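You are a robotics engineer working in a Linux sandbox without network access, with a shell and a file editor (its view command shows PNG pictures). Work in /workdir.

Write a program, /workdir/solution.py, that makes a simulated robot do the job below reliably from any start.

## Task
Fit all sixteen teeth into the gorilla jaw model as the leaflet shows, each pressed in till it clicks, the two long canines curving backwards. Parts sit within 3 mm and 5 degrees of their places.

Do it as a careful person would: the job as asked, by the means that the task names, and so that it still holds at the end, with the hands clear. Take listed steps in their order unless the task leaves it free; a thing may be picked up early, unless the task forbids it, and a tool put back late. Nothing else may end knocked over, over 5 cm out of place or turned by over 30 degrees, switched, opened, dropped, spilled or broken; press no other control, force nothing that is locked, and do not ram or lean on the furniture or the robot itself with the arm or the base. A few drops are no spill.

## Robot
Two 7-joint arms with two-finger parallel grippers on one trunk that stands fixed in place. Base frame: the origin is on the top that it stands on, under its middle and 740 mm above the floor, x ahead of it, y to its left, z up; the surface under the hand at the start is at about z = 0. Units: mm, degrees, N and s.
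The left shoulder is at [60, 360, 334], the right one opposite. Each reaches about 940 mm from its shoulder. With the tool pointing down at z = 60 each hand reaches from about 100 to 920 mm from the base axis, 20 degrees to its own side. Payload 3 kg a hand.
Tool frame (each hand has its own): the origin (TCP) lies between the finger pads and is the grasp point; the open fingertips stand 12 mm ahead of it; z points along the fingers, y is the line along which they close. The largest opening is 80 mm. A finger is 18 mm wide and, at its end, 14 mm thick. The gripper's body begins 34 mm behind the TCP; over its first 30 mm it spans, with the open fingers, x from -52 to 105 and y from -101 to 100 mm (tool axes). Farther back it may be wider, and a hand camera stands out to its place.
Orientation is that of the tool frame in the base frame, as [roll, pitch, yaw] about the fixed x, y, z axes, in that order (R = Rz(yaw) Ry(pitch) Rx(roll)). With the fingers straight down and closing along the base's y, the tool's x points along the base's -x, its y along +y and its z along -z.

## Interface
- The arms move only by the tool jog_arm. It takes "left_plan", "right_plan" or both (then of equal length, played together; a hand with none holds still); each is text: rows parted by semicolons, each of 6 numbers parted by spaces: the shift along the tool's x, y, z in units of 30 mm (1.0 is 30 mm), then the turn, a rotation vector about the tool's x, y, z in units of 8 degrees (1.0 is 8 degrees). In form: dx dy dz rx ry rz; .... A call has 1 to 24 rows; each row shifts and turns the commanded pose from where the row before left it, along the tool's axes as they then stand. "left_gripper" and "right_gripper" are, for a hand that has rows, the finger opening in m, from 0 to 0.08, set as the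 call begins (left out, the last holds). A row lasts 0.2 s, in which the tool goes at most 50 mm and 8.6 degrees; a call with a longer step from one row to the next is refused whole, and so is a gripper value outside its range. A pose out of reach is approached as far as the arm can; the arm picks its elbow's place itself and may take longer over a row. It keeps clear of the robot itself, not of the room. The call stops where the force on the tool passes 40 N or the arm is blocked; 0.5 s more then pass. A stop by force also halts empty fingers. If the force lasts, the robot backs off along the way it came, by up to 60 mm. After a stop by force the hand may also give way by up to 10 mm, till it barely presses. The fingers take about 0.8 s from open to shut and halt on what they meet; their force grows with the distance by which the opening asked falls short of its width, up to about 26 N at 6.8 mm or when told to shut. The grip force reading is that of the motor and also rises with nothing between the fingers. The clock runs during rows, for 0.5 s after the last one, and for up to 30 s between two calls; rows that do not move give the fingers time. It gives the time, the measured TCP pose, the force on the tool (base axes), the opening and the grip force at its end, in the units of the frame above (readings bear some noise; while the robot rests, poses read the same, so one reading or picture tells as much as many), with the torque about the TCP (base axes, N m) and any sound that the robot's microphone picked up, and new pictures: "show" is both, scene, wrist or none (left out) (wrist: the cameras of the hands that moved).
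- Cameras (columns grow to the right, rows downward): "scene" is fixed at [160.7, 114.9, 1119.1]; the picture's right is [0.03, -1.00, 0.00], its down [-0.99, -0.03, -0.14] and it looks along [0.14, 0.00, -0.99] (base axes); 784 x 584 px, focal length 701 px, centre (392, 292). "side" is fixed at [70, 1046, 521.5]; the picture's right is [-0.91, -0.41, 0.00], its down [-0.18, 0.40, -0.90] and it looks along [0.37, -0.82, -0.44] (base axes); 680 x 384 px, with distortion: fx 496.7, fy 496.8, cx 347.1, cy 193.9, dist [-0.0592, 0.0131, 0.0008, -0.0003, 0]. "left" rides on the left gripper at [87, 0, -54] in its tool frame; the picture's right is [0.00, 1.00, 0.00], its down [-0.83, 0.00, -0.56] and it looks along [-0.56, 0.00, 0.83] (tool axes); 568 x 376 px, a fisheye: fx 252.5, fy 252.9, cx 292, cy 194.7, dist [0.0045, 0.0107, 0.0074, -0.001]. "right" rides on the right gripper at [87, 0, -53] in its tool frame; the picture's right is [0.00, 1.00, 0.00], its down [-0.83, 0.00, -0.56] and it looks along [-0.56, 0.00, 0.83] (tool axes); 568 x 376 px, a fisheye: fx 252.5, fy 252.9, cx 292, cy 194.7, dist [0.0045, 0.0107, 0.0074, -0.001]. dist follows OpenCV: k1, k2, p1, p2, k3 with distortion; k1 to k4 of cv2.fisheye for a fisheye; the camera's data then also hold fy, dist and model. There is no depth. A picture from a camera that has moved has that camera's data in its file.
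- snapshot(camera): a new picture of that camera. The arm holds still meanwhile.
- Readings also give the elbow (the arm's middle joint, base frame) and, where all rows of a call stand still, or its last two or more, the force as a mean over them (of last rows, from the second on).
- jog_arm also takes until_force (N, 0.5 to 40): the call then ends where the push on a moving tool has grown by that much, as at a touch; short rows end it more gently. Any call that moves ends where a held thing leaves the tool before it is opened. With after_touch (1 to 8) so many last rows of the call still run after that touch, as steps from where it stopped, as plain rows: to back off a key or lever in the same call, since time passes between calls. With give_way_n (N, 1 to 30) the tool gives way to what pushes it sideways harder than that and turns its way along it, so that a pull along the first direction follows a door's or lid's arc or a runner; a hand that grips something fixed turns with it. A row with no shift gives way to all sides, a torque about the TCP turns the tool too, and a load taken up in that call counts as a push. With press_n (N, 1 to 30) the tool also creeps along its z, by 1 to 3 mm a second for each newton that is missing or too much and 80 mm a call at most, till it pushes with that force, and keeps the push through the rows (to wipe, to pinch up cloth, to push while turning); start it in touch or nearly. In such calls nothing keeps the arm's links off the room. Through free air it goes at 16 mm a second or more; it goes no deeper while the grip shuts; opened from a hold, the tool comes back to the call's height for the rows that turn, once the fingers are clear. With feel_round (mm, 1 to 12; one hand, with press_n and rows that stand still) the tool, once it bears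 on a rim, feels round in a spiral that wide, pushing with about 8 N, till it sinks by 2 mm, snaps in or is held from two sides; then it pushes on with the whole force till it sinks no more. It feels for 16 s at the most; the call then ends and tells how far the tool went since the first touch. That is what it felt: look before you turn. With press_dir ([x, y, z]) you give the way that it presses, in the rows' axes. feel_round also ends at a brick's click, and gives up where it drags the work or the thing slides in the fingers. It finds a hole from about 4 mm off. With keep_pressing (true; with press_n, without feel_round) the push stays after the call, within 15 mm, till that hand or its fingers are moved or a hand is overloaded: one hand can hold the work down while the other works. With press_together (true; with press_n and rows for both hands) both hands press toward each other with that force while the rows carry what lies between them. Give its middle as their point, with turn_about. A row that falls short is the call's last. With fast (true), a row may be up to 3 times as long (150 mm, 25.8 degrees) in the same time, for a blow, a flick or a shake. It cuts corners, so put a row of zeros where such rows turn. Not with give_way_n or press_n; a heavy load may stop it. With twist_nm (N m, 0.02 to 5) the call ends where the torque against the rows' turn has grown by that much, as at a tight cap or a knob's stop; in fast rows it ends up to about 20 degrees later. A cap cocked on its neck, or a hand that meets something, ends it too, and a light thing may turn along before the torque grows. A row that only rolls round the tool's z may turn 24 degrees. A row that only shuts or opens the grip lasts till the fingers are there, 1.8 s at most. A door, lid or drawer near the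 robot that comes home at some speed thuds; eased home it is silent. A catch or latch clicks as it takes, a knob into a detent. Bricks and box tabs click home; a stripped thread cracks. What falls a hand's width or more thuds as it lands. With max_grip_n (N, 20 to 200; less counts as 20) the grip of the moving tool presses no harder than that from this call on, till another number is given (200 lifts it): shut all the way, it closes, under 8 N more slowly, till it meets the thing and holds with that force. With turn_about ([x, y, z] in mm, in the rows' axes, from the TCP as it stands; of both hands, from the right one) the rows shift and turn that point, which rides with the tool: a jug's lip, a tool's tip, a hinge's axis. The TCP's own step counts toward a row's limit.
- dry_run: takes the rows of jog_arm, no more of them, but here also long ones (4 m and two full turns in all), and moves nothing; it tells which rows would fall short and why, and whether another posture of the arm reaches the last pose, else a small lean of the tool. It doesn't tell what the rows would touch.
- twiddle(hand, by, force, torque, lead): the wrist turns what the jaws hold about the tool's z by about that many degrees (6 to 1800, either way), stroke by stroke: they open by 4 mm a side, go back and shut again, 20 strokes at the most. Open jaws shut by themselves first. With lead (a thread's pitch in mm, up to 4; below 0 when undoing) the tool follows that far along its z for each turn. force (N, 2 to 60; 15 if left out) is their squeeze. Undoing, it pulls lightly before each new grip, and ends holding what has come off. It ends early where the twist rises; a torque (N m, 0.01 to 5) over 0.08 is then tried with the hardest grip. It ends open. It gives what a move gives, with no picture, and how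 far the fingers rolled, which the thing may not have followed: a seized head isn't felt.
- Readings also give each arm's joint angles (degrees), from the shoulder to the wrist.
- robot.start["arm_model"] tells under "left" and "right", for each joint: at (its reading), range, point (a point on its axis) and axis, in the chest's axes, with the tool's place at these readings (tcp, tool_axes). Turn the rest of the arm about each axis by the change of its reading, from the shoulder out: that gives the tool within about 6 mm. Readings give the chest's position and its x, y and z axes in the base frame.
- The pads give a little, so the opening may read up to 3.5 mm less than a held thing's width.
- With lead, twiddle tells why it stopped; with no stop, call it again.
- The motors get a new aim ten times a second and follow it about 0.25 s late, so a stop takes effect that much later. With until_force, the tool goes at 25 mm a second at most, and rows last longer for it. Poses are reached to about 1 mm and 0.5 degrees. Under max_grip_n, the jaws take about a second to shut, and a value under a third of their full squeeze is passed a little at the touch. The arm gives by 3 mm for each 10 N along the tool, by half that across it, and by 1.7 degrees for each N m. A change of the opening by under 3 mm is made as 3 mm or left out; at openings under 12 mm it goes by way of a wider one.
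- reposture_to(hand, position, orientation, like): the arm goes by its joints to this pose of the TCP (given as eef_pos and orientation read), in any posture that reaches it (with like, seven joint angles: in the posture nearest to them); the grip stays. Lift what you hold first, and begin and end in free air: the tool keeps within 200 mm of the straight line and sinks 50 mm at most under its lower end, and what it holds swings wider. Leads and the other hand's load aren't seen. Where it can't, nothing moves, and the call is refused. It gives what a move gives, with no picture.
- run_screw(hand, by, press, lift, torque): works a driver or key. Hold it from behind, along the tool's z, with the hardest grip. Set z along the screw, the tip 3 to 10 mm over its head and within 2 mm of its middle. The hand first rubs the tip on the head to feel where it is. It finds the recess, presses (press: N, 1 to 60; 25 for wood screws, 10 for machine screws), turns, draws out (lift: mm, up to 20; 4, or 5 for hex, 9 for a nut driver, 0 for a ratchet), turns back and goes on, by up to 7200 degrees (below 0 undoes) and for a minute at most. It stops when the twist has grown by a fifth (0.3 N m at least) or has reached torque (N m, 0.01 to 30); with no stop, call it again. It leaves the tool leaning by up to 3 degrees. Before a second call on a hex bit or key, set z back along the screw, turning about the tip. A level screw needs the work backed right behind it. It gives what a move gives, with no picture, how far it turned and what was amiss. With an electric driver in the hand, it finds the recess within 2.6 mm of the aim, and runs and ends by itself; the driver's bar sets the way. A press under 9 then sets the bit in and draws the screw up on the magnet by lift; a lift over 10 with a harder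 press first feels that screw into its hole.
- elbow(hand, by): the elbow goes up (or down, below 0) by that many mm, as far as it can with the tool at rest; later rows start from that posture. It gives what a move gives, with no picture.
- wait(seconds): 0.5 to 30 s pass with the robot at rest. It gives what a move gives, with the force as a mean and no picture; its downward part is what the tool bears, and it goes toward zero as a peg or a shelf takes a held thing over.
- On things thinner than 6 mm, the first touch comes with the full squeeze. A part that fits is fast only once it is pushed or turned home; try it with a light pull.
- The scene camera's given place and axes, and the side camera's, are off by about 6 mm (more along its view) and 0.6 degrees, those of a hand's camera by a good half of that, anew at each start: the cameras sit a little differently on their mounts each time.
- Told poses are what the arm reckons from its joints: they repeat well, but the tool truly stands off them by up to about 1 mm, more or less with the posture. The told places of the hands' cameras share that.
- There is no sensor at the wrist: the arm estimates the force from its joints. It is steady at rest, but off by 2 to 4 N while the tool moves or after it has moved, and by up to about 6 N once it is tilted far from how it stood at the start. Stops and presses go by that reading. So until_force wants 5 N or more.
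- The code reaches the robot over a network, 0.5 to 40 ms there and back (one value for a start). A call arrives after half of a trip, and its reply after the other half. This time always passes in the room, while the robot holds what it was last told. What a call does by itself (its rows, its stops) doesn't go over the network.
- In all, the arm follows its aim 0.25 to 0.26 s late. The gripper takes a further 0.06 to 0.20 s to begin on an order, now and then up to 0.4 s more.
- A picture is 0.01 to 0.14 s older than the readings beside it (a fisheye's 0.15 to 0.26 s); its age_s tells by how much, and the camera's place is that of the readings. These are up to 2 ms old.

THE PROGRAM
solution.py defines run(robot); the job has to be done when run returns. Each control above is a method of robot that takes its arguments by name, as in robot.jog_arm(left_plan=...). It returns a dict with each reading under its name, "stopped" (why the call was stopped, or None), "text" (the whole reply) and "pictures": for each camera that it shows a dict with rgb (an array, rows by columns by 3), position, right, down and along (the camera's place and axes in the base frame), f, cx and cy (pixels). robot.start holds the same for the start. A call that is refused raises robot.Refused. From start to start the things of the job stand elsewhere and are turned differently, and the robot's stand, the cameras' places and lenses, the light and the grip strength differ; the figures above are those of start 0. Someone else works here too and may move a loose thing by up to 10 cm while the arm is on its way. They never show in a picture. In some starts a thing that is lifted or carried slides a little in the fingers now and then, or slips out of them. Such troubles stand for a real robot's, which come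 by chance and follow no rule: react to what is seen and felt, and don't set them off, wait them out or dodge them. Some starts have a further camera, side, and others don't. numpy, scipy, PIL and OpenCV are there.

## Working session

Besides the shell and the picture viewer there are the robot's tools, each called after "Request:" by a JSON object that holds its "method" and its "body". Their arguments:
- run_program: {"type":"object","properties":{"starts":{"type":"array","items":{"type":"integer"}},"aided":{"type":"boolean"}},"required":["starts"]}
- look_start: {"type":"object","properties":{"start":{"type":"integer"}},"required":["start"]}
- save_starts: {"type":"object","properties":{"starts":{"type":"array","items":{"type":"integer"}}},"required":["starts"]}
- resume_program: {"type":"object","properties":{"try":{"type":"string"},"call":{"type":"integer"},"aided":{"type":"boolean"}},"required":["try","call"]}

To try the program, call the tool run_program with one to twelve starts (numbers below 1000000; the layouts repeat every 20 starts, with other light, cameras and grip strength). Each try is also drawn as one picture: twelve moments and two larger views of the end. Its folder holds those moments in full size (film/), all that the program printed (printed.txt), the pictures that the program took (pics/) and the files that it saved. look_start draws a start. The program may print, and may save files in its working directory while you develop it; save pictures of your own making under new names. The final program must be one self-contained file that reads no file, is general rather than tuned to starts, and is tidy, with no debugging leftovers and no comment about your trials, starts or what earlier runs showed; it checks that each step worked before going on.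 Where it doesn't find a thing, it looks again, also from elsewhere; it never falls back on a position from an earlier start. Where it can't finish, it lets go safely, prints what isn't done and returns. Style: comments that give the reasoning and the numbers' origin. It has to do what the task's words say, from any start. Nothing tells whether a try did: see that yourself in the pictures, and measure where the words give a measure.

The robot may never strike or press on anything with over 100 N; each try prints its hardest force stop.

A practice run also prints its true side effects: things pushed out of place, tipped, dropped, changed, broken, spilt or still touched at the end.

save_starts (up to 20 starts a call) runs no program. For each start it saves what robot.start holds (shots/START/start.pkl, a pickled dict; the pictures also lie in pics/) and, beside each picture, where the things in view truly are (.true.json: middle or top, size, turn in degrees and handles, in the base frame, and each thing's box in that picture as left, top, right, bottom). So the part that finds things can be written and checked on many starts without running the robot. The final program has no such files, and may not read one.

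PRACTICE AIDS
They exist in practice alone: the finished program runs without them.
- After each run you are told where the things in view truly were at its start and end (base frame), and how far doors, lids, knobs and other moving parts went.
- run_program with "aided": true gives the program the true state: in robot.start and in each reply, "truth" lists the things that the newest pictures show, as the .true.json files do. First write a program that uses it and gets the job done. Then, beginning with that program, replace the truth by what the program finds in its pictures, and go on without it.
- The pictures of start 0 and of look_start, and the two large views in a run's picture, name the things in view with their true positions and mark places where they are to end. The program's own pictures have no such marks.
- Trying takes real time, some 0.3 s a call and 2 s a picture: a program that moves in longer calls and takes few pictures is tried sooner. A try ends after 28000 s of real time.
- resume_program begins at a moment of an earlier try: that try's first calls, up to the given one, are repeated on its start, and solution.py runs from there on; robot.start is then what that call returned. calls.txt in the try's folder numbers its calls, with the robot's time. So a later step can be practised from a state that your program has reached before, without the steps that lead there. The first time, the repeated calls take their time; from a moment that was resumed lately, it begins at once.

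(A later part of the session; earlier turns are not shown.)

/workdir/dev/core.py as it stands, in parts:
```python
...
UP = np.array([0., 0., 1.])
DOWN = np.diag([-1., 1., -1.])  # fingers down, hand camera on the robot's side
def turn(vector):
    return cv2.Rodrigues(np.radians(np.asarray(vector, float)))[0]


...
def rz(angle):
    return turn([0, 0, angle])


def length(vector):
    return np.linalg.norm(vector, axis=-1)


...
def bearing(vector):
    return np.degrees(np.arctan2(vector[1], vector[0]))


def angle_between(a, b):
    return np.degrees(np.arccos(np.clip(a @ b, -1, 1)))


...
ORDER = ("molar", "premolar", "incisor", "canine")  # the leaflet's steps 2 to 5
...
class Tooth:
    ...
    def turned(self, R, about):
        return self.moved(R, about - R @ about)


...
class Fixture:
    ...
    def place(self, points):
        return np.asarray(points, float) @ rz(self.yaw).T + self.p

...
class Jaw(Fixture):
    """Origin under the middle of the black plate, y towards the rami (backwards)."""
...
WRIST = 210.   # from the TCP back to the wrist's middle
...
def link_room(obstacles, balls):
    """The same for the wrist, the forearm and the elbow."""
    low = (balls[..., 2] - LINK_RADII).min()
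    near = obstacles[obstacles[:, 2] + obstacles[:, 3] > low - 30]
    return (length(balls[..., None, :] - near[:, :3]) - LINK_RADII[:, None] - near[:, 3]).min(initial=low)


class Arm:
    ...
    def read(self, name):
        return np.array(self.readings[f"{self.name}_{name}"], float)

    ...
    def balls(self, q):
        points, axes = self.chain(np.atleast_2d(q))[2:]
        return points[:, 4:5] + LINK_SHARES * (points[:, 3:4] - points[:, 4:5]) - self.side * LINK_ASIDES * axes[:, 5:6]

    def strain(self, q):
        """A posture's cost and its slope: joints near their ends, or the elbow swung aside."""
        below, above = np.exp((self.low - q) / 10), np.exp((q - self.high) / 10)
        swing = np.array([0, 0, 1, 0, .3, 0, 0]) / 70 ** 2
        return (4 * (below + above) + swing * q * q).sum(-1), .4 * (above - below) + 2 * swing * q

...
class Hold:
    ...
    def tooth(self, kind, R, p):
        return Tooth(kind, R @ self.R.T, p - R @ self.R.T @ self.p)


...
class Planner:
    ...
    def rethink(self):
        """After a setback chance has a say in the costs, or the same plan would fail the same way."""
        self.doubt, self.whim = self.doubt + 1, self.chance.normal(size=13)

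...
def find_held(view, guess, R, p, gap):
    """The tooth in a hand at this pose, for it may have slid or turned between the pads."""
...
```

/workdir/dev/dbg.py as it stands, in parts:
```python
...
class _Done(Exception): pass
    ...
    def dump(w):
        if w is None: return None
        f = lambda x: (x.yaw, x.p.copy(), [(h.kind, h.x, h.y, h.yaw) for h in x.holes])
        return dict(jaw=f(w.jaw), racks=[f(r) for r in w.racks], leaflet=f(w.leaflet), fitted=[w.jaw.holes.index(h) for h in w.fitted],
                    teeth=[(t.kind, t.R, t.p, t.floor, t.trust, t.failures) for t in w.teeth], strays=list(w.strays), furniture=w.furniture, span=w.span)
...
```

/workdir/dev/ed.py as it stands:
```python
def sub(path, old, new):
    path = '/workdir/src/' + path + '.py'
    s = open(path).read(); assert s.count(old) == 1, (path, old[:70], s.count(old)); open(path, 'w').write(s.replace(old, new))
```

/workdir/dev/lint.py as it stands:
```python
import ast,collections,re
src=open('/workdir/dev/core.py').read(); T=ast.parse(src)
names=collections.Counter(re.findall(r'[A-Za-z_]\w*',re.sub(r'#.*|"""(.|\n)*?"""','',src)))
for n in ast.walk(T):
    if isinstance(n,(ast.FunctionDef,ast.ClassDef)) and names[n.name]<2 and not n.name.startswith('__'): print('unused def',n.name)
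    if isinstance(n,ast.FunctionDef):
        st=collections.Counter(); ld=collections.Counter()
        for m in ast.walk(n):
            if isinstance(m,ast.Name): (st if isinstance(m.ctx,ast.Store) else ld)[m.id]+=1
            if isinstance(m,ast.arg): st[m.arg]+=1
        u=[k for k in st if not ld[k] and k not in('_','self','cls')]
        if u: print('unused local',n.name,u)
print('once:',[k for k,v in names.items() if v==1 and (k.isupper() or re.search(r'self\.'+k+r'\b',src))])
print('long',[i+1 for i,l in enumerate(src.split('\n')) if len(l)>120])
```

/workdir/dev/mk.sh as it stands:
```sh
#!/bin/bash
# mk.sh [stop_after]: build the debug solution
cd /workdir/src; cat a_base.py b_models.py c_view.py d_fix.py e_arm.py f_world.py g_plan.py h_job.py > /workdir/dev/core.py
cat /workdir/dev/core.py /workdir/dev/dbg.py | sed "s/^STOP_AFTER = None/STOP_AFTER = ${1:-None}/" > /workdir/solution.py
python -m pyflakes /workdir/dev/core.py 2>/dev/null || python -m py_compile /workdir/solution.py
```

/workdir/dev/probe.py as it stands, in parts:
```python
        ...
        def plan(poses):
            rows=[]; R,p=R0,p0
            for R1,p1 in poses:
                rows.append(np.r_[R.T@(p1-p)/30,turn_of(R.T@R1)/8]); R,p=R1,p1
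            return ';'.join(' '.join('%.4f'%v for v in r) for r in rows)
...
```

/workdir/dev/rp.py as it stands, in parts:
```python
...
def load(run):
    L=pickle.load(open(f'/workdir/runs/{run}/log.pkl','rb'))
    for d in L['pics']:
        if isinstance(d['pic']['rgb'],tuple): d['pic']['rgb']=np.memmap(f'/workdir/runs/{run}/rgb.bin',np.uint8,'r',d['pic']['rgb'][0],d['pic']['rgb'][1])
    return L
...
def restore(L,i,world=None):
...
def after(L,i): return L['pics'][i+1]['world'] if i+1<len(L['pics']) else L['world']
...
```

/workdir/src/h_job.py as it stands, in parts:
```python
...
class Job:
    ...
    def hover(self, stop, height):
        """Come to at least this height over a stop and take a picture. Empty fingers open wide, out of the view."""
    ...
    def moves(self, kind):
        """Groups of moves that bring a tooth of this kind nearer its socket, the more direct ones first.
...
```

```bash
cd /workdir && cat > dev/t42.py <<'E'
import re,numpy as np
exec(open('/workdir/dev/rp.py').read().split("if __name__")[0])
T={115:(-84,"m392,43,96 i236,103,-84 c257,29,-86 p283,31,-85 m331,36,96 i236,85,-84 m362,39,97 p272,130,-85 m381,142,-84 p294,133,96 i238,67,97 m351,139,-84 p305,33,-85 c246,127,-88 m321,136,-84"),
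126:(-90,"m475,40,89 i324,81,-89 c339,139,-88 p365,140,-89 m444,140,90 i324,99,-91 m414,40,89 p387,140,-90 m444,40,91 p365,40,-91 i326,117,90 m475,140,89 p387,40,-91 c339,41,-88 m414,140,90"),
112:(-91,"m314,19,88 i166,44,90 c178,22,-92 p228,120,-91 m316,119,88 i164,80,89 m255,120,89 p206,120,-91 m253,20,89 p204,20,-92 i166,98,89 m285,119,-91 p227,20,-91 c180,120,-93 m284,19,88"),
116:(91,"m303,-63,-89 i450,17,-90 c437,39,90 p413,-61,-90 m334,-63,-90 i452,-37,-88 m364,-62,91 p389,39,-88 m332,37,91 p391,-61,-89 i453,-1,90 m362,38,90 p411,39,-90 c439,-59,89 m301,37,90"),
123:(-82,"m408,99,-83 i288,105,-81 c289,182,-82 p337,190,-81 m424,202,-82 i280,158,-82 m363,193,-83 p315,186,-81 m393,198,-81 p329,87,98 i280,140,98 m438,103,99 p352,91,97 c304,85,-83 m378,94,-82"),
107:(88,"m317,-39,-92 i408,35,-91 c392,-40,87 p366,-41,-94 m321,61,-92 i406,-19,-91 m260,63,-92 p347,60,-93 m287,-38,-93 p370,59,-93 i409,17,89 m290,62,-93 p344,-40,-93 c395,57,88 m256,-37,-92"),
109:(-91,"m447,-22,89 i328,20,-91 c344,78,-89 p369,79,-91 m479,77,89 i328,38,-91 m417,-22,-90 p392,78,-90 m478,-23,-91 p368,-21,-93 i330,2,89 m449,78,-91 p390,-22,-90 c342,-20,-91 m418,78,-91"),
111:(-87,"m468,13,93 i344,65,-87 c357,106,-87 p388,8,-87 m432,111,94 i345,47,-87 m437,11,93 p405,109,93 m498,14,94 p411,10,-87 i345,83,94 m462,113,93 p383,108,93 c363,8,-85 m493,114,93")}
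rows=[]
for s,(jy,txt) in T.items():
    tr=[(w[0],*map(float,w[1:].split(','))) for w in txt.split()]
    L=load(f'037_start{s}'); jyaw,jp,_=L['world']['jaw']; jaw=Jaw(jyaw,jp,[])
    for blk in open(f'runs/037_start{s}/log.txt').read().split('== ')[1:]:
        if not blk.startswith('fit') or 'heard=snap' not in blk: continue
        kind=blk.split()[1]; turn_=np.array(re.findall(r'turn \[([^\]]*)\] support',blk)[-1].split(),float)
        hx,hy=map(float,re.findall(r'hole=\((\S+),(\S+)\)',blk)[-1]); P=jaw.place([hx,hy,0])
        k,x,y,t=min(tr,key=lambda r:np.hypot(r[1]-P[0],r[2]-P[1]))
        if np.hypot(x-P[0],y-P[1])>6: continue
        err=(t-jy+90)%180-90; pic=int(re.findall(r'pic (\d+) \w+\n  in hand',blk)[-1])
        rows.append((s,kind,err,-turn_[2],turn_[0],turn_[1],pic,(jyaw-jy+90)%180-90))
import pickle; pickle.dump(rows,open('/tmp/rows42.pkl','wb'))
for kind in ORDER:
    a=np.array([r[2:6] for r in rows if r[1]==kind]); print(kind,len(a),'err rms %.2f'%np.sqrt((a[:,0]**2).mean()),'est rms %.2f'%np.sqrt((a[:,1]**2).mean()),'uncompensated rms %.2f'%np.sqrt(((a[:,0]+a[:,1])**2).mean()),'roll est rms %.2f'%np.sqrt((a[:,2]**2).mean()))
for r in rows:
    if r[1]=='canine': print(r[0],'pic',r[6],'err %+.0f est %+.1f true-in-hand %+.1f  rollx %+.1f pitch %+.1f jawerr %+.1f'%(r[2],r[3],r[2]+r[3],r[4],r[5],r[7]))
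E
python dev/t42.py
```

```text
molar 48 err rms 0.65 est rms 0.39 uncompensated rms 0.74 roll est rms 0.55
premolar 32 err rms 0.90 est rms 0.47 uncompensated rms 1.04 roll est rms 0.63
incisor 24 err rms 0.71 est rms 0.17 uncompensated rms 0.78 roll est rms 0.27
canine 16 err rms 1.73 est rms 0.97 uncompensated rms 1.13 roll est rms 0.74
115 pic 90 err -4 est +1.8 true-in-hand -2.2  rollx +1.1 pitch -1.0 jawerr +0.1
115 pic 95 err -2 est +1.2 true-in-hand -0.8  rollx +1.6 pitch +0.3 jawerr +0.1
126 pic 105 err +2 est -1.0 true-in-hand +1.0  rollx +0.0 pitch -1.0 jawerr -0.2
126 pic 109 err +2 est -1.0 true-in-hand +1.0  rollx -0.1 pitch -0.3 jawerr -0.2
112 pic 97 err -2 est +1.9 true-in-hand -0.1  rollx +1.1 pitch -0.8 jawerr +0.2
112 pic 113 err -1 est +0.1 true-in-hand -0.9  rollx +0.4 pitch -0.1 jawerr +0.2
116 pic 117 err -1 est +1.0 true-in-hand +0.0  rollx +1.0 pitch -1.2 jawerr +0.2
116 pic 122 err -2 est +0.9 true-in-hand -1.1  rollx -0.0 pitch -0.9 jawerr +0.2
123 pic 98 err -1 est -1.0 true-in-hand -2.0  rollx +1.2 pitch -1.6 jawerr +0.3
123 pic 104 err +0 est +0.1 true-in-hand +0.1  rollx -0.5 pitch -0.5 jawerr +0.3
107 pic 99 err -1 est -0.1 true-in-hand -1.1  rollx +0.1 pitch +0.8 jawerr +0.0
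107 pic 103 err +0 est -0.2 true-in-hand -0.2  rollx -0.2 pitch +0.2 jawerr +0.0
109 pic 90 err +2 est -0.5 true-in-hand +1.5  rollx -0.0 pitch -0.2 jawerr +0.2
109 pic 97 err +0 est +0.9 true-in-hand +0.9  rollx +0.8 pitch -0.3 jawerr +0.2
111 pic 90 err +0 est -0.7 true-in-hand -0.7  rollx +0.4 pitch -0.4 jawerr +0.2
111 pic 95 err +2 est -0.5 true-in-hand +1.5  rollx +0.2 pitch -1.0 jawerr +0.2
```

```bash
cd /workdir && cat > dev/t43.py <<'E'
import re,glob,numpy as np
np.set_printoptions(precision=1,suppress=True,linewidth=200)
out={}
for f in sorted(glob.glob('runs/0[23]*/log.txt')):
    if int(f[5:8])<24: continue
    for blk in open(f).read().split('== ')[1:]:
        if not blk.startswith('fit'): continue
        m=re.findall(r'in hand: shift \[([^\]]*)\] turn \[([^\]]*)\] support (\S+)',blk)
        if not m: continue
        t=sum(np.array(x[1].split(),float) for x in m); s=sum(np.array(x[0].split(),float) for x in m)
        out.setdefault(blk.split()[1],[]).append((f[5:-8],s,t,len(m),'heard=snap' in blk,re.findall(r'pic (\d+) \w+\n  in hand',blk)))
for k,v in out.items():
    T=np.array([x[2] for x in v]); print(k,len(v),'rms',np.sqrt((T**2).mean(0)),'|twist| pct 50/90/99/100',np.percentile(abs(T[:,2]),[50,90,99,100]))
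    for x in v:
        if abs(x[2][2])>3 or abs(x[2][0])>3.5 or abs(x[2][1])>5: print('    ',*x)
E
python dev/t43.py
```

```text
molar 346 rms [0.7 1.8 0.4] |twist| pct 50/90/99/100 [0.3 0.7 1.3 2.2]
     032_start38 [ 3.4 -0.2 -3.5] [ 3.7  4.7 -0.9] 1 False ['43']
     034_start50 [-3.3  0.   2.3] [-1.3  6.4  0.5] 1 True ['45']
     037_start109 [0.7 0.2 7.1] [ -1.3 -27.5   0.9] 2 False ['37', '38']
premolar 223 rms [0.5 0.4 0.4] |twist| pct 50/90/99/100 [0.2 0.6 1.5 2. ]
incisor 222 rms [0.3 0.4 0.2] |twist| pct 50/90/99/100 [0.1 0.3 0.7 0.9]
canine 110 rms [0.6 0.9 1. ] |twist| pct 50/90/99/100 [0.8 1.6 2.1 2.3]
```

```bash
cd /workdir && cat > dev/t44.py <<'E'
import pickle,glob,numpy as np
for f in sorted(glob.glob('runs/*/log.pkl')):
    try: L=pickle.load(open(f,'rb'))
    except Exception as e: continue
    if not isinstance(L,dict) or 'pics' not in L: continue
    tr=[d.get('truth') for d in L['pics'] if d.get('truth')]
    if not tr: continue
    best=max(tr[::-1],key=lambda t:sum('tooth' in x['name'] and x['centre'][2]>50 and x['centre'][2]<65 and x.get('tilt',0)<20 for x in t))
    s=[(x['name'][0],x.get('tilt')) for x in best if 'tooth' in x['name'] and 50<x['centre'][2]<65]
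    if s: print(f[5:-8],' '.join(f'{k}{t}' for k,t in s))
print(best[:2])
E
python dev/t44.py
```

```text
008_start0 m0
009_start0 i0 c0 p0 m0 p0 p0 m0 p0 m0
013_start0 m0 m0 m0 m0 m0
015_start0 m0 i0 c0 p0 m0 i0 m0 p0 m0 p0 i0 m0 p0 c0 m0
015_start1 m0 i0 c0 p0 i0 m0 p0 m73 p0 i0 p0 c0 m0
017_start1 m0 i0 c0 p0 m0 i0 m0 p0 m0 p0 i0 m0 p0 c0 m0
017_start2 m0 i0 c0 p0 m0 i0 m0 p0 m0 p0 i0 m0 p0 c0 m0
017_start3 m0 i0 p0 m0 i0 m0 p0 m0 p0 i0 m0 p0 c0 m0
017_start4 m0 i0 c0 p0 m0 i0 m0 p0 m0 p0 m0 p0 c0 m0
017_start5 m0 i0 c0 p0 m0 i0 m0 p0 m0 p0 i0 m0 p0 c0 m0
017_start6 m0 i0 c0 p0 m0 i0 m0 p0 m0 p0 i0 m0 p0 c0 m0
018_start10 m0 i0 c0 p0 m0 i0 m0 p0 m0 p0 i0 m0 p0 c0 m0
018_start11 m0 i0 c0 p0 m0 i0 m0 p0 m0 p0 i0 m0 p0 c0 m0
018_start12 m0 i0 c0 p0 m0 i0 m0 p0 m0 p0 i0 m0 p0 c0 m0
018_start3 m0 i0 p0 m0 m0 p0 m0 p0 i0 m0 p0 c0 m0
018_start4 m0 i0 c0 p0 m0 i0 m0 p0 m0 p0 i0 m0 p0 c0 m0
018_start7 m0 i0 c0 p0 m0 i0 m0 p0 m0 p0 i0 m0 p0 c0 m0
018_start8 m0 i0 c0 p0 m0 i0 p0 m0 p0 i0 m0 p0 c0 m0
018_start9 m0 i0 c0 p0 m0 i0 m0 p0 m0 p0 i0 m0 p0 c0 m0
019_start13 m0 i0 c0 p0 m0 i0 m0 p0 m0 p0 i0 m0 p0 c0 m0
019_start14 m0 i0 c0 p0 m0 i0 m0 p0 m0 p0 i0 m0 p0 c0 m0
019_start15 m0 i0 c0 p0 m0 i0 m0 p0 m0 p0 i0 m0 p0 c0 m0
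019_start16 m0 i0 c0 p0 m0 m0 p0 m0 p0 i0 m0 p0 c0 m0
019_start17 m0 i0 c0 p0 m0 i0 m0 p0 m0 p0 i0 m0 p0 c0 m0
019_start18 m0 i0 c0 p0 m0 i0 m0 p0 m0 p0 i0 m0 p0 c0 m0
019_start19 m0 i0 c0 p0 m0 i0 m0 p0 m0 p0 i0 m0 p0 c0 m0
019_start23 m0 i0 c0 p0 m0 i0 m0 p0 m0 p0 i0 m0 p0 c0 m0
019_start28 m0 i0 c0 p0 m0 i0 m0 p0 m0 p0 i0 m0 p0 c0 m0
019_start32 m0 i0 c0 p0 m0 i0 m0 p0 m0 p0 i0 m0 p0 c0 m0
[{'name': 'gorilla jaw model', 'centre': [354.0, -12.0, 47.0], 'size': [190.0, 260.0, 94.0], 'yaw': 91.0, 'tilt': 0, 'foot_top_z': [0.0, 94.0]}, {'name': 'molar tooth', 'centre': [449.0, 361.0, 11.0], 'size': [26.0, 29.0, 34.0], 'yaw': -143.0, 'tilt': 66, 'foot_top_z': [-8.0, 30.0]}]
```

```bash
cd /workdir && python - <<'E'
import sys; sys.path.insert(0,'/workdir/dev')
from ed import sub
sub('h_job', """class Job:
    def __init__""", """def squared(tooth, pads):
    \"\"\"Sides that nearly face the pads are pressed flat on them, which is surer than what a picture tells.\"\"\"
    twist = (bearing(pads @ tooth.R) + 45) % 90 - 45
    return tooth.turned(turn(twist * tooth.R[:, 2]), tooth.p) if abs(twist) < 8 else tooth


class Job:
    def __init__""")
sub('h_job', """            held = find_held(view, arm.load.hold.tooth(kind, R, p), R, p, arm.read("finger_gap"))
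""", """            held = squared(find_held(view, arm.load.hold.tooth(kind, R, p), R, p, arm.read("finger_gap")), R[:, 1])
""")
E
python dev/lint.py; bash dev/mk.sh
python - <<'E'
exec(open('/workdir/dev/core.py').read())
for yaw in (0,3,-3,87,93,178,184,30):
    t=Tooth('canine',rz(yaw),np.zeros(3)); print(yaw, round(bearing(squared(t,DOWN[:,1]).R[:,0]),2))
E
grep -n -B3 -A3 "SHORT" runs/037_start123/log.txt | cut -c1-420 | head -40; grep -n -A30 "^== fit molar" runs/037_start109/log.txt | grep -n -B22 -A3 "didn't click" | cut -c1-200 | head -40
```

```text
once: ['INTER_LINEAR', 'MORPH_OPEN', 'DIST_L2', 'TM_CCORR']
long []
0 0.0
3 0.0
-3 -0.0
87 90.0
93 90.0
178 180.0
184 180.0
30 30.0
485-   [785] pic 86 left
486-  refresh Rack True [-0.6  0.2  0.2] 0.03
487-== shift incisor mid=[328.9 371.3   8.5] tilt=93 head=77 floor=0.0 trust=0.82 fail=1 t=1534 cpu=318 MB=344
488:  SHORT 792 left aim [325.2 368.6  65.9] is [393.4 368.2 106.4] turn [-0.6  0.4 -0.3] q [ 160.6    2.2 -148.4  172.9   42.4   -6.3 -203.5] | time_s: 1552.8 left_eef_pos: [393.4, 368.2, 106.4] left_orientation: [-179.3, -14.6, 6.7] left_contact_force: [1.2, 0.1, 1.6] left_moment: [0.06, 0.07, -0.08] left_finger_gap: 80.0 left_gripper_force: 0.0 left_joint angles: [160.6, 2.2, -148.4, 172.9, 42.4, -6.3, -203.5] lef
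489-!! SETBACK advance the left arm didn't get to its aim
490-PRINT Beginning anew: the left arm didn't get to its aim.
491-== shift incisor mid=[328.9 371.3   8.5] tilt=93 head=77 floor=0.0 trust=0.82 fail=2 t=1553 cpu=326 MB=344
492:  SHORT 795 left aim [325.2 368.6  65.9] is [393.3 368.4 106.8] turn [-0.4  0.4 -0.2] q [ 164.4    2.1 -151.4  172.5   46.1   -6.1 -206.6] | time_s: 1562.5 left_eef_pos: [393.3, 368.4, 106.8] left_orientation: [-179.5, -14.6, 6.8] left_contact_force: [0.2, -0.6, 1.6] left_moment: [0.19, 0.03, -0.12] left_finger_gap: 80.0 left_gripper_force: 0.1 left_joint angles: [164.4, 2.1, -151.4, 172.5, 46.1, -6.1, -206.6] le
493-!! SETBACK advance the left arm didn't get to its aim
494-PRINT Beginning anew: the left arm didn't get to its aim.
495-== shift incisor mid=[328.9 371.3   8.5] tilt=93 head=77 floor=0.0 trust=0.82 fail=3 t=1562 cpu=331 MB=344
496:  SHORT 798 left aim [325.2 368.6  65.9] is [393.3 368.4 106.5] turn [-0.6  0.4 -0.2] q [ 160.8    2.2 -148.3  172.8   43.4   -6.3 -204.2] | time_s: 1572.3 left_eef_pos: [393.3, 368.4, 106.5] left_orientation: [-179.3, -14.6, 6.8] left_contact_force: [0.7, 0.7, 0.5] left_moment: [0.09, 0.03, -0.09] left_finger_gap: 80.0 left_gripper_force: 0.1 left_joint angles: [160.8, 2.2, -148.3, 172.8, 43.4, -6.3, -204.2] lef
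497-!! SETBACK advance the left arm didn't get to its aim
498-PRINT Beginning anew: the left arm didn't get to its aim.
499-== shift incisor mid=[328.9 371.3   8.5] tilt=93 head=77 floor=0.0 trust=0.82 fail=4 t=1572 cpu=336 MB=344
500:  SHORT 801 left aim [325.2 368.6  65.9] is [393.1 368.8 106.6] turn [-0.6  0.3 -0.2] q [ 161.9    2.2 -149.1  172.7   45.    -6.2 -205.6] | time_s: 1582.2 left_eef_pos: [393.1, 368.8, 106.6] left_orientation: [-179.3, -14.7, 6.8] left_contact_force: [1.4, -1.2, 0.7] left_moment: [0.31, 0.19, -0.2] left_finger_gap: 80.0 left_gripper_force: 0.1 left_joint angles: [161.9, 2.2, -149.1, 172.7, 45.0, -6.2, -205.6] lef
501-!! SETBACK advance the left arm didn't get to its aim
502-PRINT Beginning anew: the left arm didn't get to its aim.
503-== shift incisor mid=[328.9 371.3   8.5] tilt=93 head=77 floor=0.0 trust=0.82 fail=5 t=1582 cpu=346 MB=344
504:  SHORT 804 left aim [325.2 368.6  65.9] is [392.7 369.  106.2] turn [-0.5  0.5 -0. ] q [ 164.8    2.  -151.7  172.5   46.9   -6.1 -207.1] | time_s: 1596.9 left_eef_pos: [392.7, 369.0, 106.2] left_orientation: [-179.5, -14.5, 7.0] left_contact_force: [1.0, -0.4, 1.2] left_moment: [0.14, 0.06, -0.1] left_finger_gap: 80.0 left_gripper_force: 0.1 left_joint angles: [164.8, 2.0, -151.7, 172.5, 46.9, -6.1, -207.1] lef
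505-!! SETBACK advance the left arm didn't get to its aim
506-PRINT Beginning anew: the left arm didn't get to its aim.
507-== shift incisor mid=[328.9 371.3   8.5] tilt=93 head=77 floor=0.0 trust=0.82 fail=6 t=1597 cpu=356 MB=344
119-164-  took molar mid=[ 417.5 -251.1   34.4] tilt=2 head=99 floor=0.0 trust=1.71 fail=2 left p=[ 417.5 -250.9   42.9] lean=2 slack=5.5 w=26.0 cost=1.4 drop=0.0 gap 24.3 
120-165-   [257] pic 37 left
121-166-  in hand: shift [ 1.  -0.3  5.9] turn [  0.2 -27.7  -0.1] support 0.75 
122-167-  refresh Jaw True [1.1 0.3 0.4] 0.29
123-168-   [261] pic 38 left
124-169-  in hand: shift [-0.3  0.5  1.2] turn [-1.5  0.2  1. ] support 0.84 
125-170-  refresh Jaw True [ 0.2 -0.4  0.1] -0.27
126-171-  bring left p=[409.5 -22.   72.1] lean=28 slack=3.5 w=26.0 cost=0.7 drop=0.0 hole=(50,-9)
127-172-   [262] jog_arm left p=[408.9 -22.3 112.7] F=[-1.6  1.3  1. ] gap=24.3 heard=None stop=None
128-173-   [263] jog_arm left p=[408.5 -22.3  80.9] F=[-3.3 -0.1  2.5] gap=24.3 heard=None stop=stopped in row 2 (left hand): the force on the tool changed by as much as was asked; the commanded pose 
129-174-   [264] jog_arm left p=[408.4 -22.3  80.9] F=[-4.4  1.5  7.2] gap=24.3 heard=None stop=None
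130-175-   [265] jog_arm left p=[408.3 -22.3  80.8] F=[-5.3  3.3 12.3] gap=24.3 heard=None stop=None
131-176-   [266] jog_arm left p=[408.2 -22.4  80.8] F=[-5.9  4.9 17.1] gap=24.3 heard=None stop=None
132-177-   [267] jog_arm left p=[408.  -22.4  80.6] F=[-6.9  6.8 22.1] gap=24.0 heard=None stop=None
133-178-   [268] jog_arm left p=[407.4 -22.5  80.1] F=[-10.9   7.8  25.9] gap=24.0 heard=None stop=None
134-179-   [269] jog_arm left p=[405.8 -22.5  78.6] F=[-12.8   8.3  25.8] gap=24.0 heard=None stop=None
135-180-   [270] jog_arm left p=[402.8 -22.5  74.8] F=[-19.1   9.1  24.1] gap=24.3 heard=None stop=None
136-181-   [271] jog_arm left p=[401.9 -22.6  73.1] F=[-22.3  10.2  27. ] gap=24.3 heard=None stop=None
137-182-   [272] jog_arm left p=[401.6 -22.4  72. ] F=[-23.8  10.1  28.3] gap=24.3 heard=None stop=None
138-183-   [273] jog_arm left p=[401.7 -22.3  71.8] F=[-0.8 -0.4  1.4] gap=24.3 heard=None stop=stopped in row 3 (left hand): the force on the tool passed its limit at 42 N (the readings are from afte
139-184-   [274] jog_arm left p=[401.7 -22.3  71.8] F=[-0.6 -0.3  1.3] gap=24.3 heard=None stop=None
140-185-   [275] jog_arm left p=[401.6 -22.4  71.7] F=[-0.8 -0.3  1.4] gap=33.2 heard=None stop=None
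141:186-!! SETBACK advance the molar didn't click
142:187-PRINT Beginning anew: the molar didn't click.
143-188:== fit molar mid=[417.3 -22.   58.7] tilt=0 head=0 floor=0.0 trust=0.50 fail=3 t=474 cpu=78 MB=347
144-189-   [282] pic 39 right
145-190-  refresh Jaw True [-0.8  0.2 -0.3] 0.23
```

```bash
cd /workdir && sed -n '455,486p;504,540p' runs/037_start123/log.txt | cut -c1-210 | grep -v "^PRINT\|refresh"; python - <<'E'
import pickle,numpy as np
L=pickle.load(open('/workdir/runs/037_start123/log.pkl','rb'))
print(np.array(L['start']['arm_model']['left']['range']).round(0).tolist())
E
sed -n '788,800p' runs/037_start123/calls.txt | cut -c1-330; grep -c SHORT runs/03[4-7]*/log.txt | grep -v ":0"
```

```text
   [759] pic 83 right
   [760] jog_arm right p=[315.1 404.8  72. ] F=[-1.4  1.2  2.7] gap=0.0 heard=None stop=None
   [761] jog_arm right p=[316.5 404.1  71.9] F=[-2.   1.7  2.1] gap=0.0 heard=None stop=None
   [762] jog_arm right p=[315.5 404.1  22.6] F=[-0.3  0.   2.5] gap=0.0 heard=None stop=None
   [763] jog_arm right p=[326.9 366.7  23.8] F=[-2.7  2.9  3.9] gap=0.0 heard=None stop=None
   [764] jog_arm right p=[328.  366.1  52.7] F=[-1.5 -0.7  0.9] gap=0.0 heard=None stop=None
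   [765] jog_arm right p=[327.4 365.8 143.6] F=[-1.9 -0.5  0.9] gap=0.0 heard=None stop=None
   [766] reposture_to right p=[352.4 354.3 177.3] F=[0.2 0.  0.5] gap=0.0 heard=None stop=None
   [767] jog_arm right p=[352.5 354.3 177.2] F=[0.2 0.2 0.8] gap=80.0 heard=None stop=None
   [768] pic 84 right
== drag incisor mid=[341.1 366.7   7.6] tilt=85 head=80 floor=0.0 trust=0.90 fail=1 t=1476 cpu=310 MB=344
   [769] reposture_to right p=[ 659.7 -197.   306. ] F=[-1.1  0.4  1.5] gap=80.0 heard=None stop=None
   [770] reposture_to right p=[ 379.4 -620.2  329.4] F=[0.6 0.4 1.3] gap=80.0 heard=None stop=None
   [771] reposture_to left p=[384.8 408.7 145.4] F=[-0.8  1.   2.5] gap=47.8 heard=None stop=None
   [772] jog_arm left p=[334.8 376.   78.4] F=[-0.3 -0.3  2.9] gap=79.8 heard=None stop=None
   [773] pic 85 left
   [774] jog_arm left p=[334.8 376.1  79. ] F=[-0.8 -0.3  1.8] gap=0.0 heard=None stop=None
   [775] jog_arm left p=[335.8 376.5  79.2] F=[-1.6 -0.2  1.7] gap=0.0 heard=None stop=None
   [776] jog_arm left p=[335.3 376.8  31. ] F=[-1.7  1.1  2.1] gap=0.0 heard=None stop=stopped in row 2 (left hand): the force on the tool changed by as much as was asked; the commanded pose now lies on the row
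   [777] jog_arm left p=[335.5 376.8  30.8] F=[-1.6  0.3  9.3] gap=0.0 heard=None stop=None
   [778] jog_arm left p=[335.4 376.8  30.8] F=[-1.6  0.3  9.5] gap=0.0 heard=None stop=None
   [779] jog_arm left p=[306.2 405.7  29.4] F=[-0.2 -1.2  1.2] gap=0.0 heard=None stop=None
   [780] jog_arm left p=[306.3 405.5  59.8] F=[ 0.4 -0.5  0.6] gap=0.0 heard=None stop=None
   [781] jog_arm left p=[306.4 405.7 109.2] F=[-0.6 -0.2  0.2] gap=0.0 heard=None stop=None
   [782] jog_arm left p=[353.2 449.4 144.6] F=[-0.9 -1.3  0.9] gap=0.0 heard=None stop=None
   [783] reposture_to left p=[354.2 381.5 177.7] F=[1.7 1.3 0.9] gap=0.0 heard=None stop=None
   [784] jog_arm left p=[354.4 381.7 177.6] F=[1.5 1.4 0.8] gap=80.0 heard=None stop=None
   [785] pic 86 left
  SHORT 804 left aim [325.2 368.6  65.9] is [392.7 369.  106.2] turn [-0.5  0.5 -0. ] q [ 164.8    2.  -151.7  172.5   46.9   -6.1 -207.1] | time_s: 1596.9 left_eef_pos: [392.7, 369.0, 106.2] left_orientation: 
!! SETBACK advance the left arm didn't get to its aim
== shift incisor mid=[328.9 371.3   8.5] tilt=93 head=77 floor=0.0 trust=0.82 fail=6 t=1597 cpu=356 MB=344
   [816] pic 87 right
   [823] pic 88 left
  took incisor mid=[329.3 371.9   8.3] tilt=95 head=76 floor=0.0 trust=1.72 fail=6 left p=[325.5 369.3  15.9] lean=15 slack=5.5 w=40.4 cost=27.4 drop=0.0 gap 39.0 
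== stand_up incisor mid=[530.  570.    8.5] tilt=93 head=107 floor=0.0 trust=0.50 fail=7 t=1656 cpu=365 MB=344
   [837] pic 89 left
  took incisor mid=[530.9 570.6   8.3] tilt=95 head=108 floor=0.0 trust=1.71 fail=7 left p=[530.  573.5  16.5] lean=45 slack=5.5 w=16.0 cost=10.6 drop=0.0 gap 14.7 
   [848] pic 90 left
  in hand: shift [0.3 0.1 0.8] turn [-0.3 -0.2 -0.3] support 0.48 
  bring left p=[ 382.4 -152.9   45.2] lean=43 slack=4.0 w=16.0 cost=10.2 drop=7.0 hole=(-25,26)
   [849] jog_arm left p=[ 382.1 -152.4   78.6] F=[ 2.1 -0.7  1.2] gap=14.7 heard=None stop=None
   [850] jog_arm left p=[ 382.2 -152.7   45.3] F=[ 2.  -0.5  2.7] gap=14.7 heard=None stop=None
   [851] jog_arm left p=[ 382.2 -152.7   45.3] F=[ 2.  -0.6  2.9] gap=24.6 heard=None stop=None
== fit incisor mid=[ 381.8 -146.4   34.2] tilt=0 head=0 floor=0.0 trust=0.50 fail=8 t=1692 cpu=367 MB=344
   [858] pic 91 right
  took incisor mid=[ 380.6 -148.    33.3] tilt=1 head=15 floor=0.0 trust=1.83 fail=8 right p=[ 383.7 -147.8   42.2] lean=1 slack=5.5 w=17.0 cost=4.5 drop=0.0 gap 15.7 
   [866] pic 92 right
  in hand: shift [-0.3  0.4 -0.4] turn [-0.  -0.6 -0.2] support 0.71 
  bring right p=[279.6 160.8  65.6] lean=1 slack=3.5 w=17.0 cost=2.2 drop=0.0 hole=(-27,-97)
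   [867] jog_arm right p=[279.5 160.8 108.6] F=[-1.9  2.5  3.6] gap=15.7 heard=None stop=None
   [868] jog_arm right p=[279.5 160.6  68.2] F=[-1.3  0.4  3.9] gap=15.7 heard=None stop=None
   [869] jog_arm right p=[279.8 160.5  67.2] F=[-1.4  0.4  5.9] gap=15.7 heard=None stop=None
   [870] jog_arm right p=[279.9 160.7  67. ] F=[-2.3 -1.5 10.9] gap=15.7 heard=None stop=None
   [871] jog_arm right p=[279.9 160.7  66.9] F=[-3.3 -3.7 15.6] gap=15.7 heard=None stop=None
   [872] jog_arm right p=[279.9 160.8  66.8] F=[-4.2 -5.9 20.5] gap=15.7 heard=None stop=None
   [873] jog_arm right p=[279.4 160.1  65.9] F=[-4.8 -6.8 21.8] gap=15.7 heard=snap stop=None
   [874] jog_arm right p=[279.4 160.1  65.9] F=[-2.   0.1  5.7] gap=15.7 heard=None stop=None
   [875] jog_arm right p=[279.3 159.9  65.5] F=[-0.5  0.6  1.6] gap=23.7 heard=None stop=None
   [879] pic 93 right
[[-164.0, 164.0], [-99.0, 99.0], [-164.0, 164.0], [6.0, 174.0], [-164.0, 164.0], [-33.0, 179.0], [-209.0, 119.0]]
788 1546.3 s reposture_to
789 1548.2 s reposture_to
790 1550.0 s reposture_to
791 1551.3 s reposture_to
792 1552.8 s jog_arm
793 1559.5 s jog_arm
794 1561.0 s reposture_to
795 1562.5 s jog_arm
796 1569.2 s jog_arm
797 1570.8 s reposture_to
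798 1572.3 s jog_arm
799 1579.1 s jog_arm
800 1580.7 s reposture_to
runs/034_start83/log.txt:2
runs/034_start88/log.txt:1
runs/036_start106/log.txt:3
runs/036_start55/log.txt:8
runs/036_start83/log.txt:1
runs/036_start96/log.txt:1
runs/037_start107/log.txt:3
runs/037_start109/log.txt:1
runs/037_start112/log.txt:2
runs/037_start123/log.txt:5
runs/037_start126/log.txt:1
```

```bash
cd /workdir && python - <<'E'
import sys; sys.path.insert(0,'/workdir/dev')
from ed import sub
sub('g_plan', """            room = link_room(obstacles, balls[:, i]) if strain[i] < 7 else 0
""", """            # Where the robot has balked twice, it is asked again only when there is no other way.
            shy = sum(4 * np.exp(-length(balls[:, i, 0] - place).min() / 60) for place in arm.balked)
            room = link_room(obstacles, balls[:, i]) if strain[i] < 7 and (shy < 6 or self.daring > 2) else 0
""")
sub('g_plan', """                shy = sum(4 * np.exp(-length(balls[:, i, 0] - place).min() / 60) for place in arm.balked)
                yield""", """                yield""")
E
python dev/lint.py; bash dev/mk.sh
cat > dev/t45.py <<'E'
exec(open('/workdir/dev/rp.py').read().split("if __name__")[0])
L=load('037_start123'); job,arm,v=restore(L,86,after(L,86)); P=job.planner; w=job.world
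for t in w.teeth: t.failures=1
def first():
    for group in job.moves('incisor'):
        o=[(s,m) for t,plan,m in group for s in plan(t)]
        if o:
            s,m=min(o,key=lambda x:x[0].cost); print(getattr(m,'func',m).__name__,s.arm.name,s.p,'lean %.0f'%angle_between(-s.R[:,2],UP),'cost %.1f'%s.cost,'n',len(o),'way',s.way,'press',s.press,'q',s.q); return s
for n in range(5):
    s=first()
    if s is None or s.way is not None: break
    s.arm.balked.append(s.p+50*UP-WRIST*s.R[:,2]); P.rethink()
E
python dev/t45.py
```

```text
once: ['INTER_LINEAR', 'MORPH_OPEN', 'DIST_L2', 'TM_CCORR']
long []
shift left [325.2 368.6  15.9] lean 15 cost 23.0 n 3 way None press 0.0 q [ 155.1    5.7 -154.4  165.5    4.9    4.8 -176.8]
shift left [325.2 368.6  15.9] lean 15 cost 22.6 n 3 way None press 0.0 q [ 155.1    5.7 -154.4  165.5    4.9    4.8 -176.8]
shift left [325.2 368.6  15.9] lean 15 cost 22.5 n 3 way None press 0.0 q [ 155.1    5.7 -154.4  165.5    4.9    4.8 -176.8]
shift right [320.8 368.9  15.9] lean 15 cost 21.8 n 3 way None press 0.0 q [65.9 60.8  2.1 50.5 12.7 74.3 66. ]
shift left [325.2 368.6  15.9] lean 15 cost 26.3 n 3 way None press 0.0 q [ 155.1    5.7 -154.4  165.5    4.9    4.8 -176.8]
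```

```bash
cd /workdir && python - <<'E'
import sys; sys.path.insert(0,'/workdir/dev')
from ed import sub
sub('g_plan', """            shy = sum(4 * np.exp(-length(balls[:, i, 0] - place).min() / 60) for place in arm.balked)
""", """            wrists = np.array([p[i], hover[i], high[i]]) - WRIST * R[i, :, 2]
            shy = sum(4 * np.exp(-length(wrists - place).min() / 40) for place in arm.balked)
""")
E
python dev/lint.py; bash dev/mk.sh; python dev/t45.py; grep -h -A0 "SHORT" runs/03[2-7]*/log.txt | grep -v "the held thing" | cut -c1-170 | head -30
```

```text
once: ['INTER_LINEAR', 'MORPH_OPEN', 'DIST_L2', 'TM_CCORR']
long []
shift left [325.2 368.6  15.9] lean 15 cost 23.0 n 3 way None press 0.0 q [ 155.1    5.7 -154.4  165.5    4.9    4.8 -176.8]
shift right [320.8 368.9  15.9] lean 15 cost 23.0 n 3 way None press 0.0 q [65.9 60.8  2.1 50.5 12.7 74.3 66. ]
shift left [325.2 368.6  15.9] lean 15 cost 23.9 n 3 way None press 0.0 q [ 155.1    5.7 -154.4  165.5    4.9    4.8 -176.8]
shift right [320.8 368.9  15.9] lean 15 cost 25.9 n 1 way None press 0.0 q [65.9 60.8  2.1 50.5 12.7 74.3 66. ]
drag right [326.  384.7  24.5] lean 15 cost 12.4 n 16 way [-34.6 -20.    0. ] press 2.0 q [  58.9   51.5   12.6   73.4  -11.2   41.4 -182. ]
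  SHORT 310 left aim [391.1 497.9 190.6] is [391.1 497.9 190.6] turn [0. 0. 0.] q [-20.1  -3.8  -1.2 143.6  -3.2  66.8  -2.3] | time_s: 579.6 left_eef_pos: [391.1, 497.9,
--
  SHORT 765 left aim [559.6 330.1  72.2] is [559.6 330.1  72.2] turn [0. 0. 0.] q [  0.4  24.1   1.5 126.7   9.   43.   17.1] | time_s: 1352.3 left_eef_pos: [559.6, 330.1
--
  SHORT 875 left aim [497.3 227.3 156.3] is [497.3 227.3 156.3] turn [0. 0. 0.] q [  5.4  10.1   2.5 134.   33.5  57.5 -75.9] | time_s: 1535.8 left_eef_pos: [497.3, 227.3
--
  SHORT 1114 right aim [322.  232.8 140.2] is [322.  232.8 140.2] turn [0. 0. 0.] q [ 47.3  54.3  19.1  66.3   8.1  93.1 -56.7] | time_s: 1919.6 left_eef_pos: [380.4, 619
--
  SHORT 893 left aim [340.7 380.7  37.5] is [340.7 380.7  37.5] turn [0. 0. 0.] q [  0.7  11.    3.7 161.7 115.3  10.1  26. ] | time_s: 1569.8 left_eef_pos: [340.7, 380.7
--
  SHORT 570 left aim [482.3 355.9  36.7] is [482.3 355.9  36.7] turn [0. 0. 0.] q [ -7.8  24.5   2.2 134.8  28.8  46.   22. ] | time_s: 1007.9 left_eef_pos: [482.3, 355.9
--
  SHORT 577 left aim [483.3 355.9  35.4] is [483.3 355.9  35.4] turn [0. 0. 0.] q [ -7.5  24.8   1.9 134.6  29.   45.9  21.8] | time_s: 1025.2 left_eef_pos: [483.3, 355.9
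--
  SHORT 818 right aim [227.7 -88.  136.2] is [227.7 -88.  136.2] turn [0. 0. 0.] q [ 46.9   8.    2.8 142.2  15.9  73.1  11.9] | time_s: 1465.7 left_eef_pos: [380.0, 620.
--
  SHORT 513 left aim [460.1 534.4  38.1] is [460.1 534.4  38.1] turn [0. 0. 0.] q [-23.3  22.5  -0.3 137.8   1.4  34.5   1.9] | time_s: 913.2 left_eef_pos: [460.1, 534.4,
--
  SHORT 645 right aim [ 518.9 -194.   159.8] is [ 518.9 -194.   159.8] turn [0. 0. 0.] q [ 19.3   5.6  -3.5 142.5  62.1  33.4  10.6] | time_s: 1150.6 left_eef_pos: [380.3
--
  SHORT 203 left aim [427.6 520.4  34.3] is [427.6 520.4  34.3] turn [0. 0. 0.] q [ -7.9  22.5 -22.9 144.1  73.9  45.7  20.6] | time_s: 346.9 left_eef_pos: [427.6, 520.4,
--
  SHORT 83 right aim [457.6 -37.1  24.4] is [457.6 -37.1  24.4] turn [0. 0. 0.] q [ 39.2  29.1  -0.1 132.6   0.2  18.3  11.6] | time_s: 147.2 left_eef_pos: [379.5, 619.9,
--
  SHORT 90 right aim [457.2 -37.3  24.3] is [457.2 -37.3  24.3] turn [0. 0. 0.] q [ 38.6  29.    0.4 132.7  -0.8  18.4  12.3] | time_s: 163.1 left_eef_pos: [379.5, 619.9,
--
  SHORT 97 right aim [458.  -36.9  24.2] is [458.  -36.9  24.2] turn [0. 0. 0.] q [ 39.4  29.1  -0.3 132.6   0.5  18.3  11.3] | time_s: 178.3 left_eef_pos: [379.5, 619.9,
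--
  SHORT 496 left aim [586.8 330.6 145.1] is [586.8 330.6 145.1] turn [0. 0. 0.] q [ 12.1  13.9  -9.  131.4   6.5  35.6  89.1] | time_s: 905.9 left_eef_pos: [586.8, 330.6,
--
```

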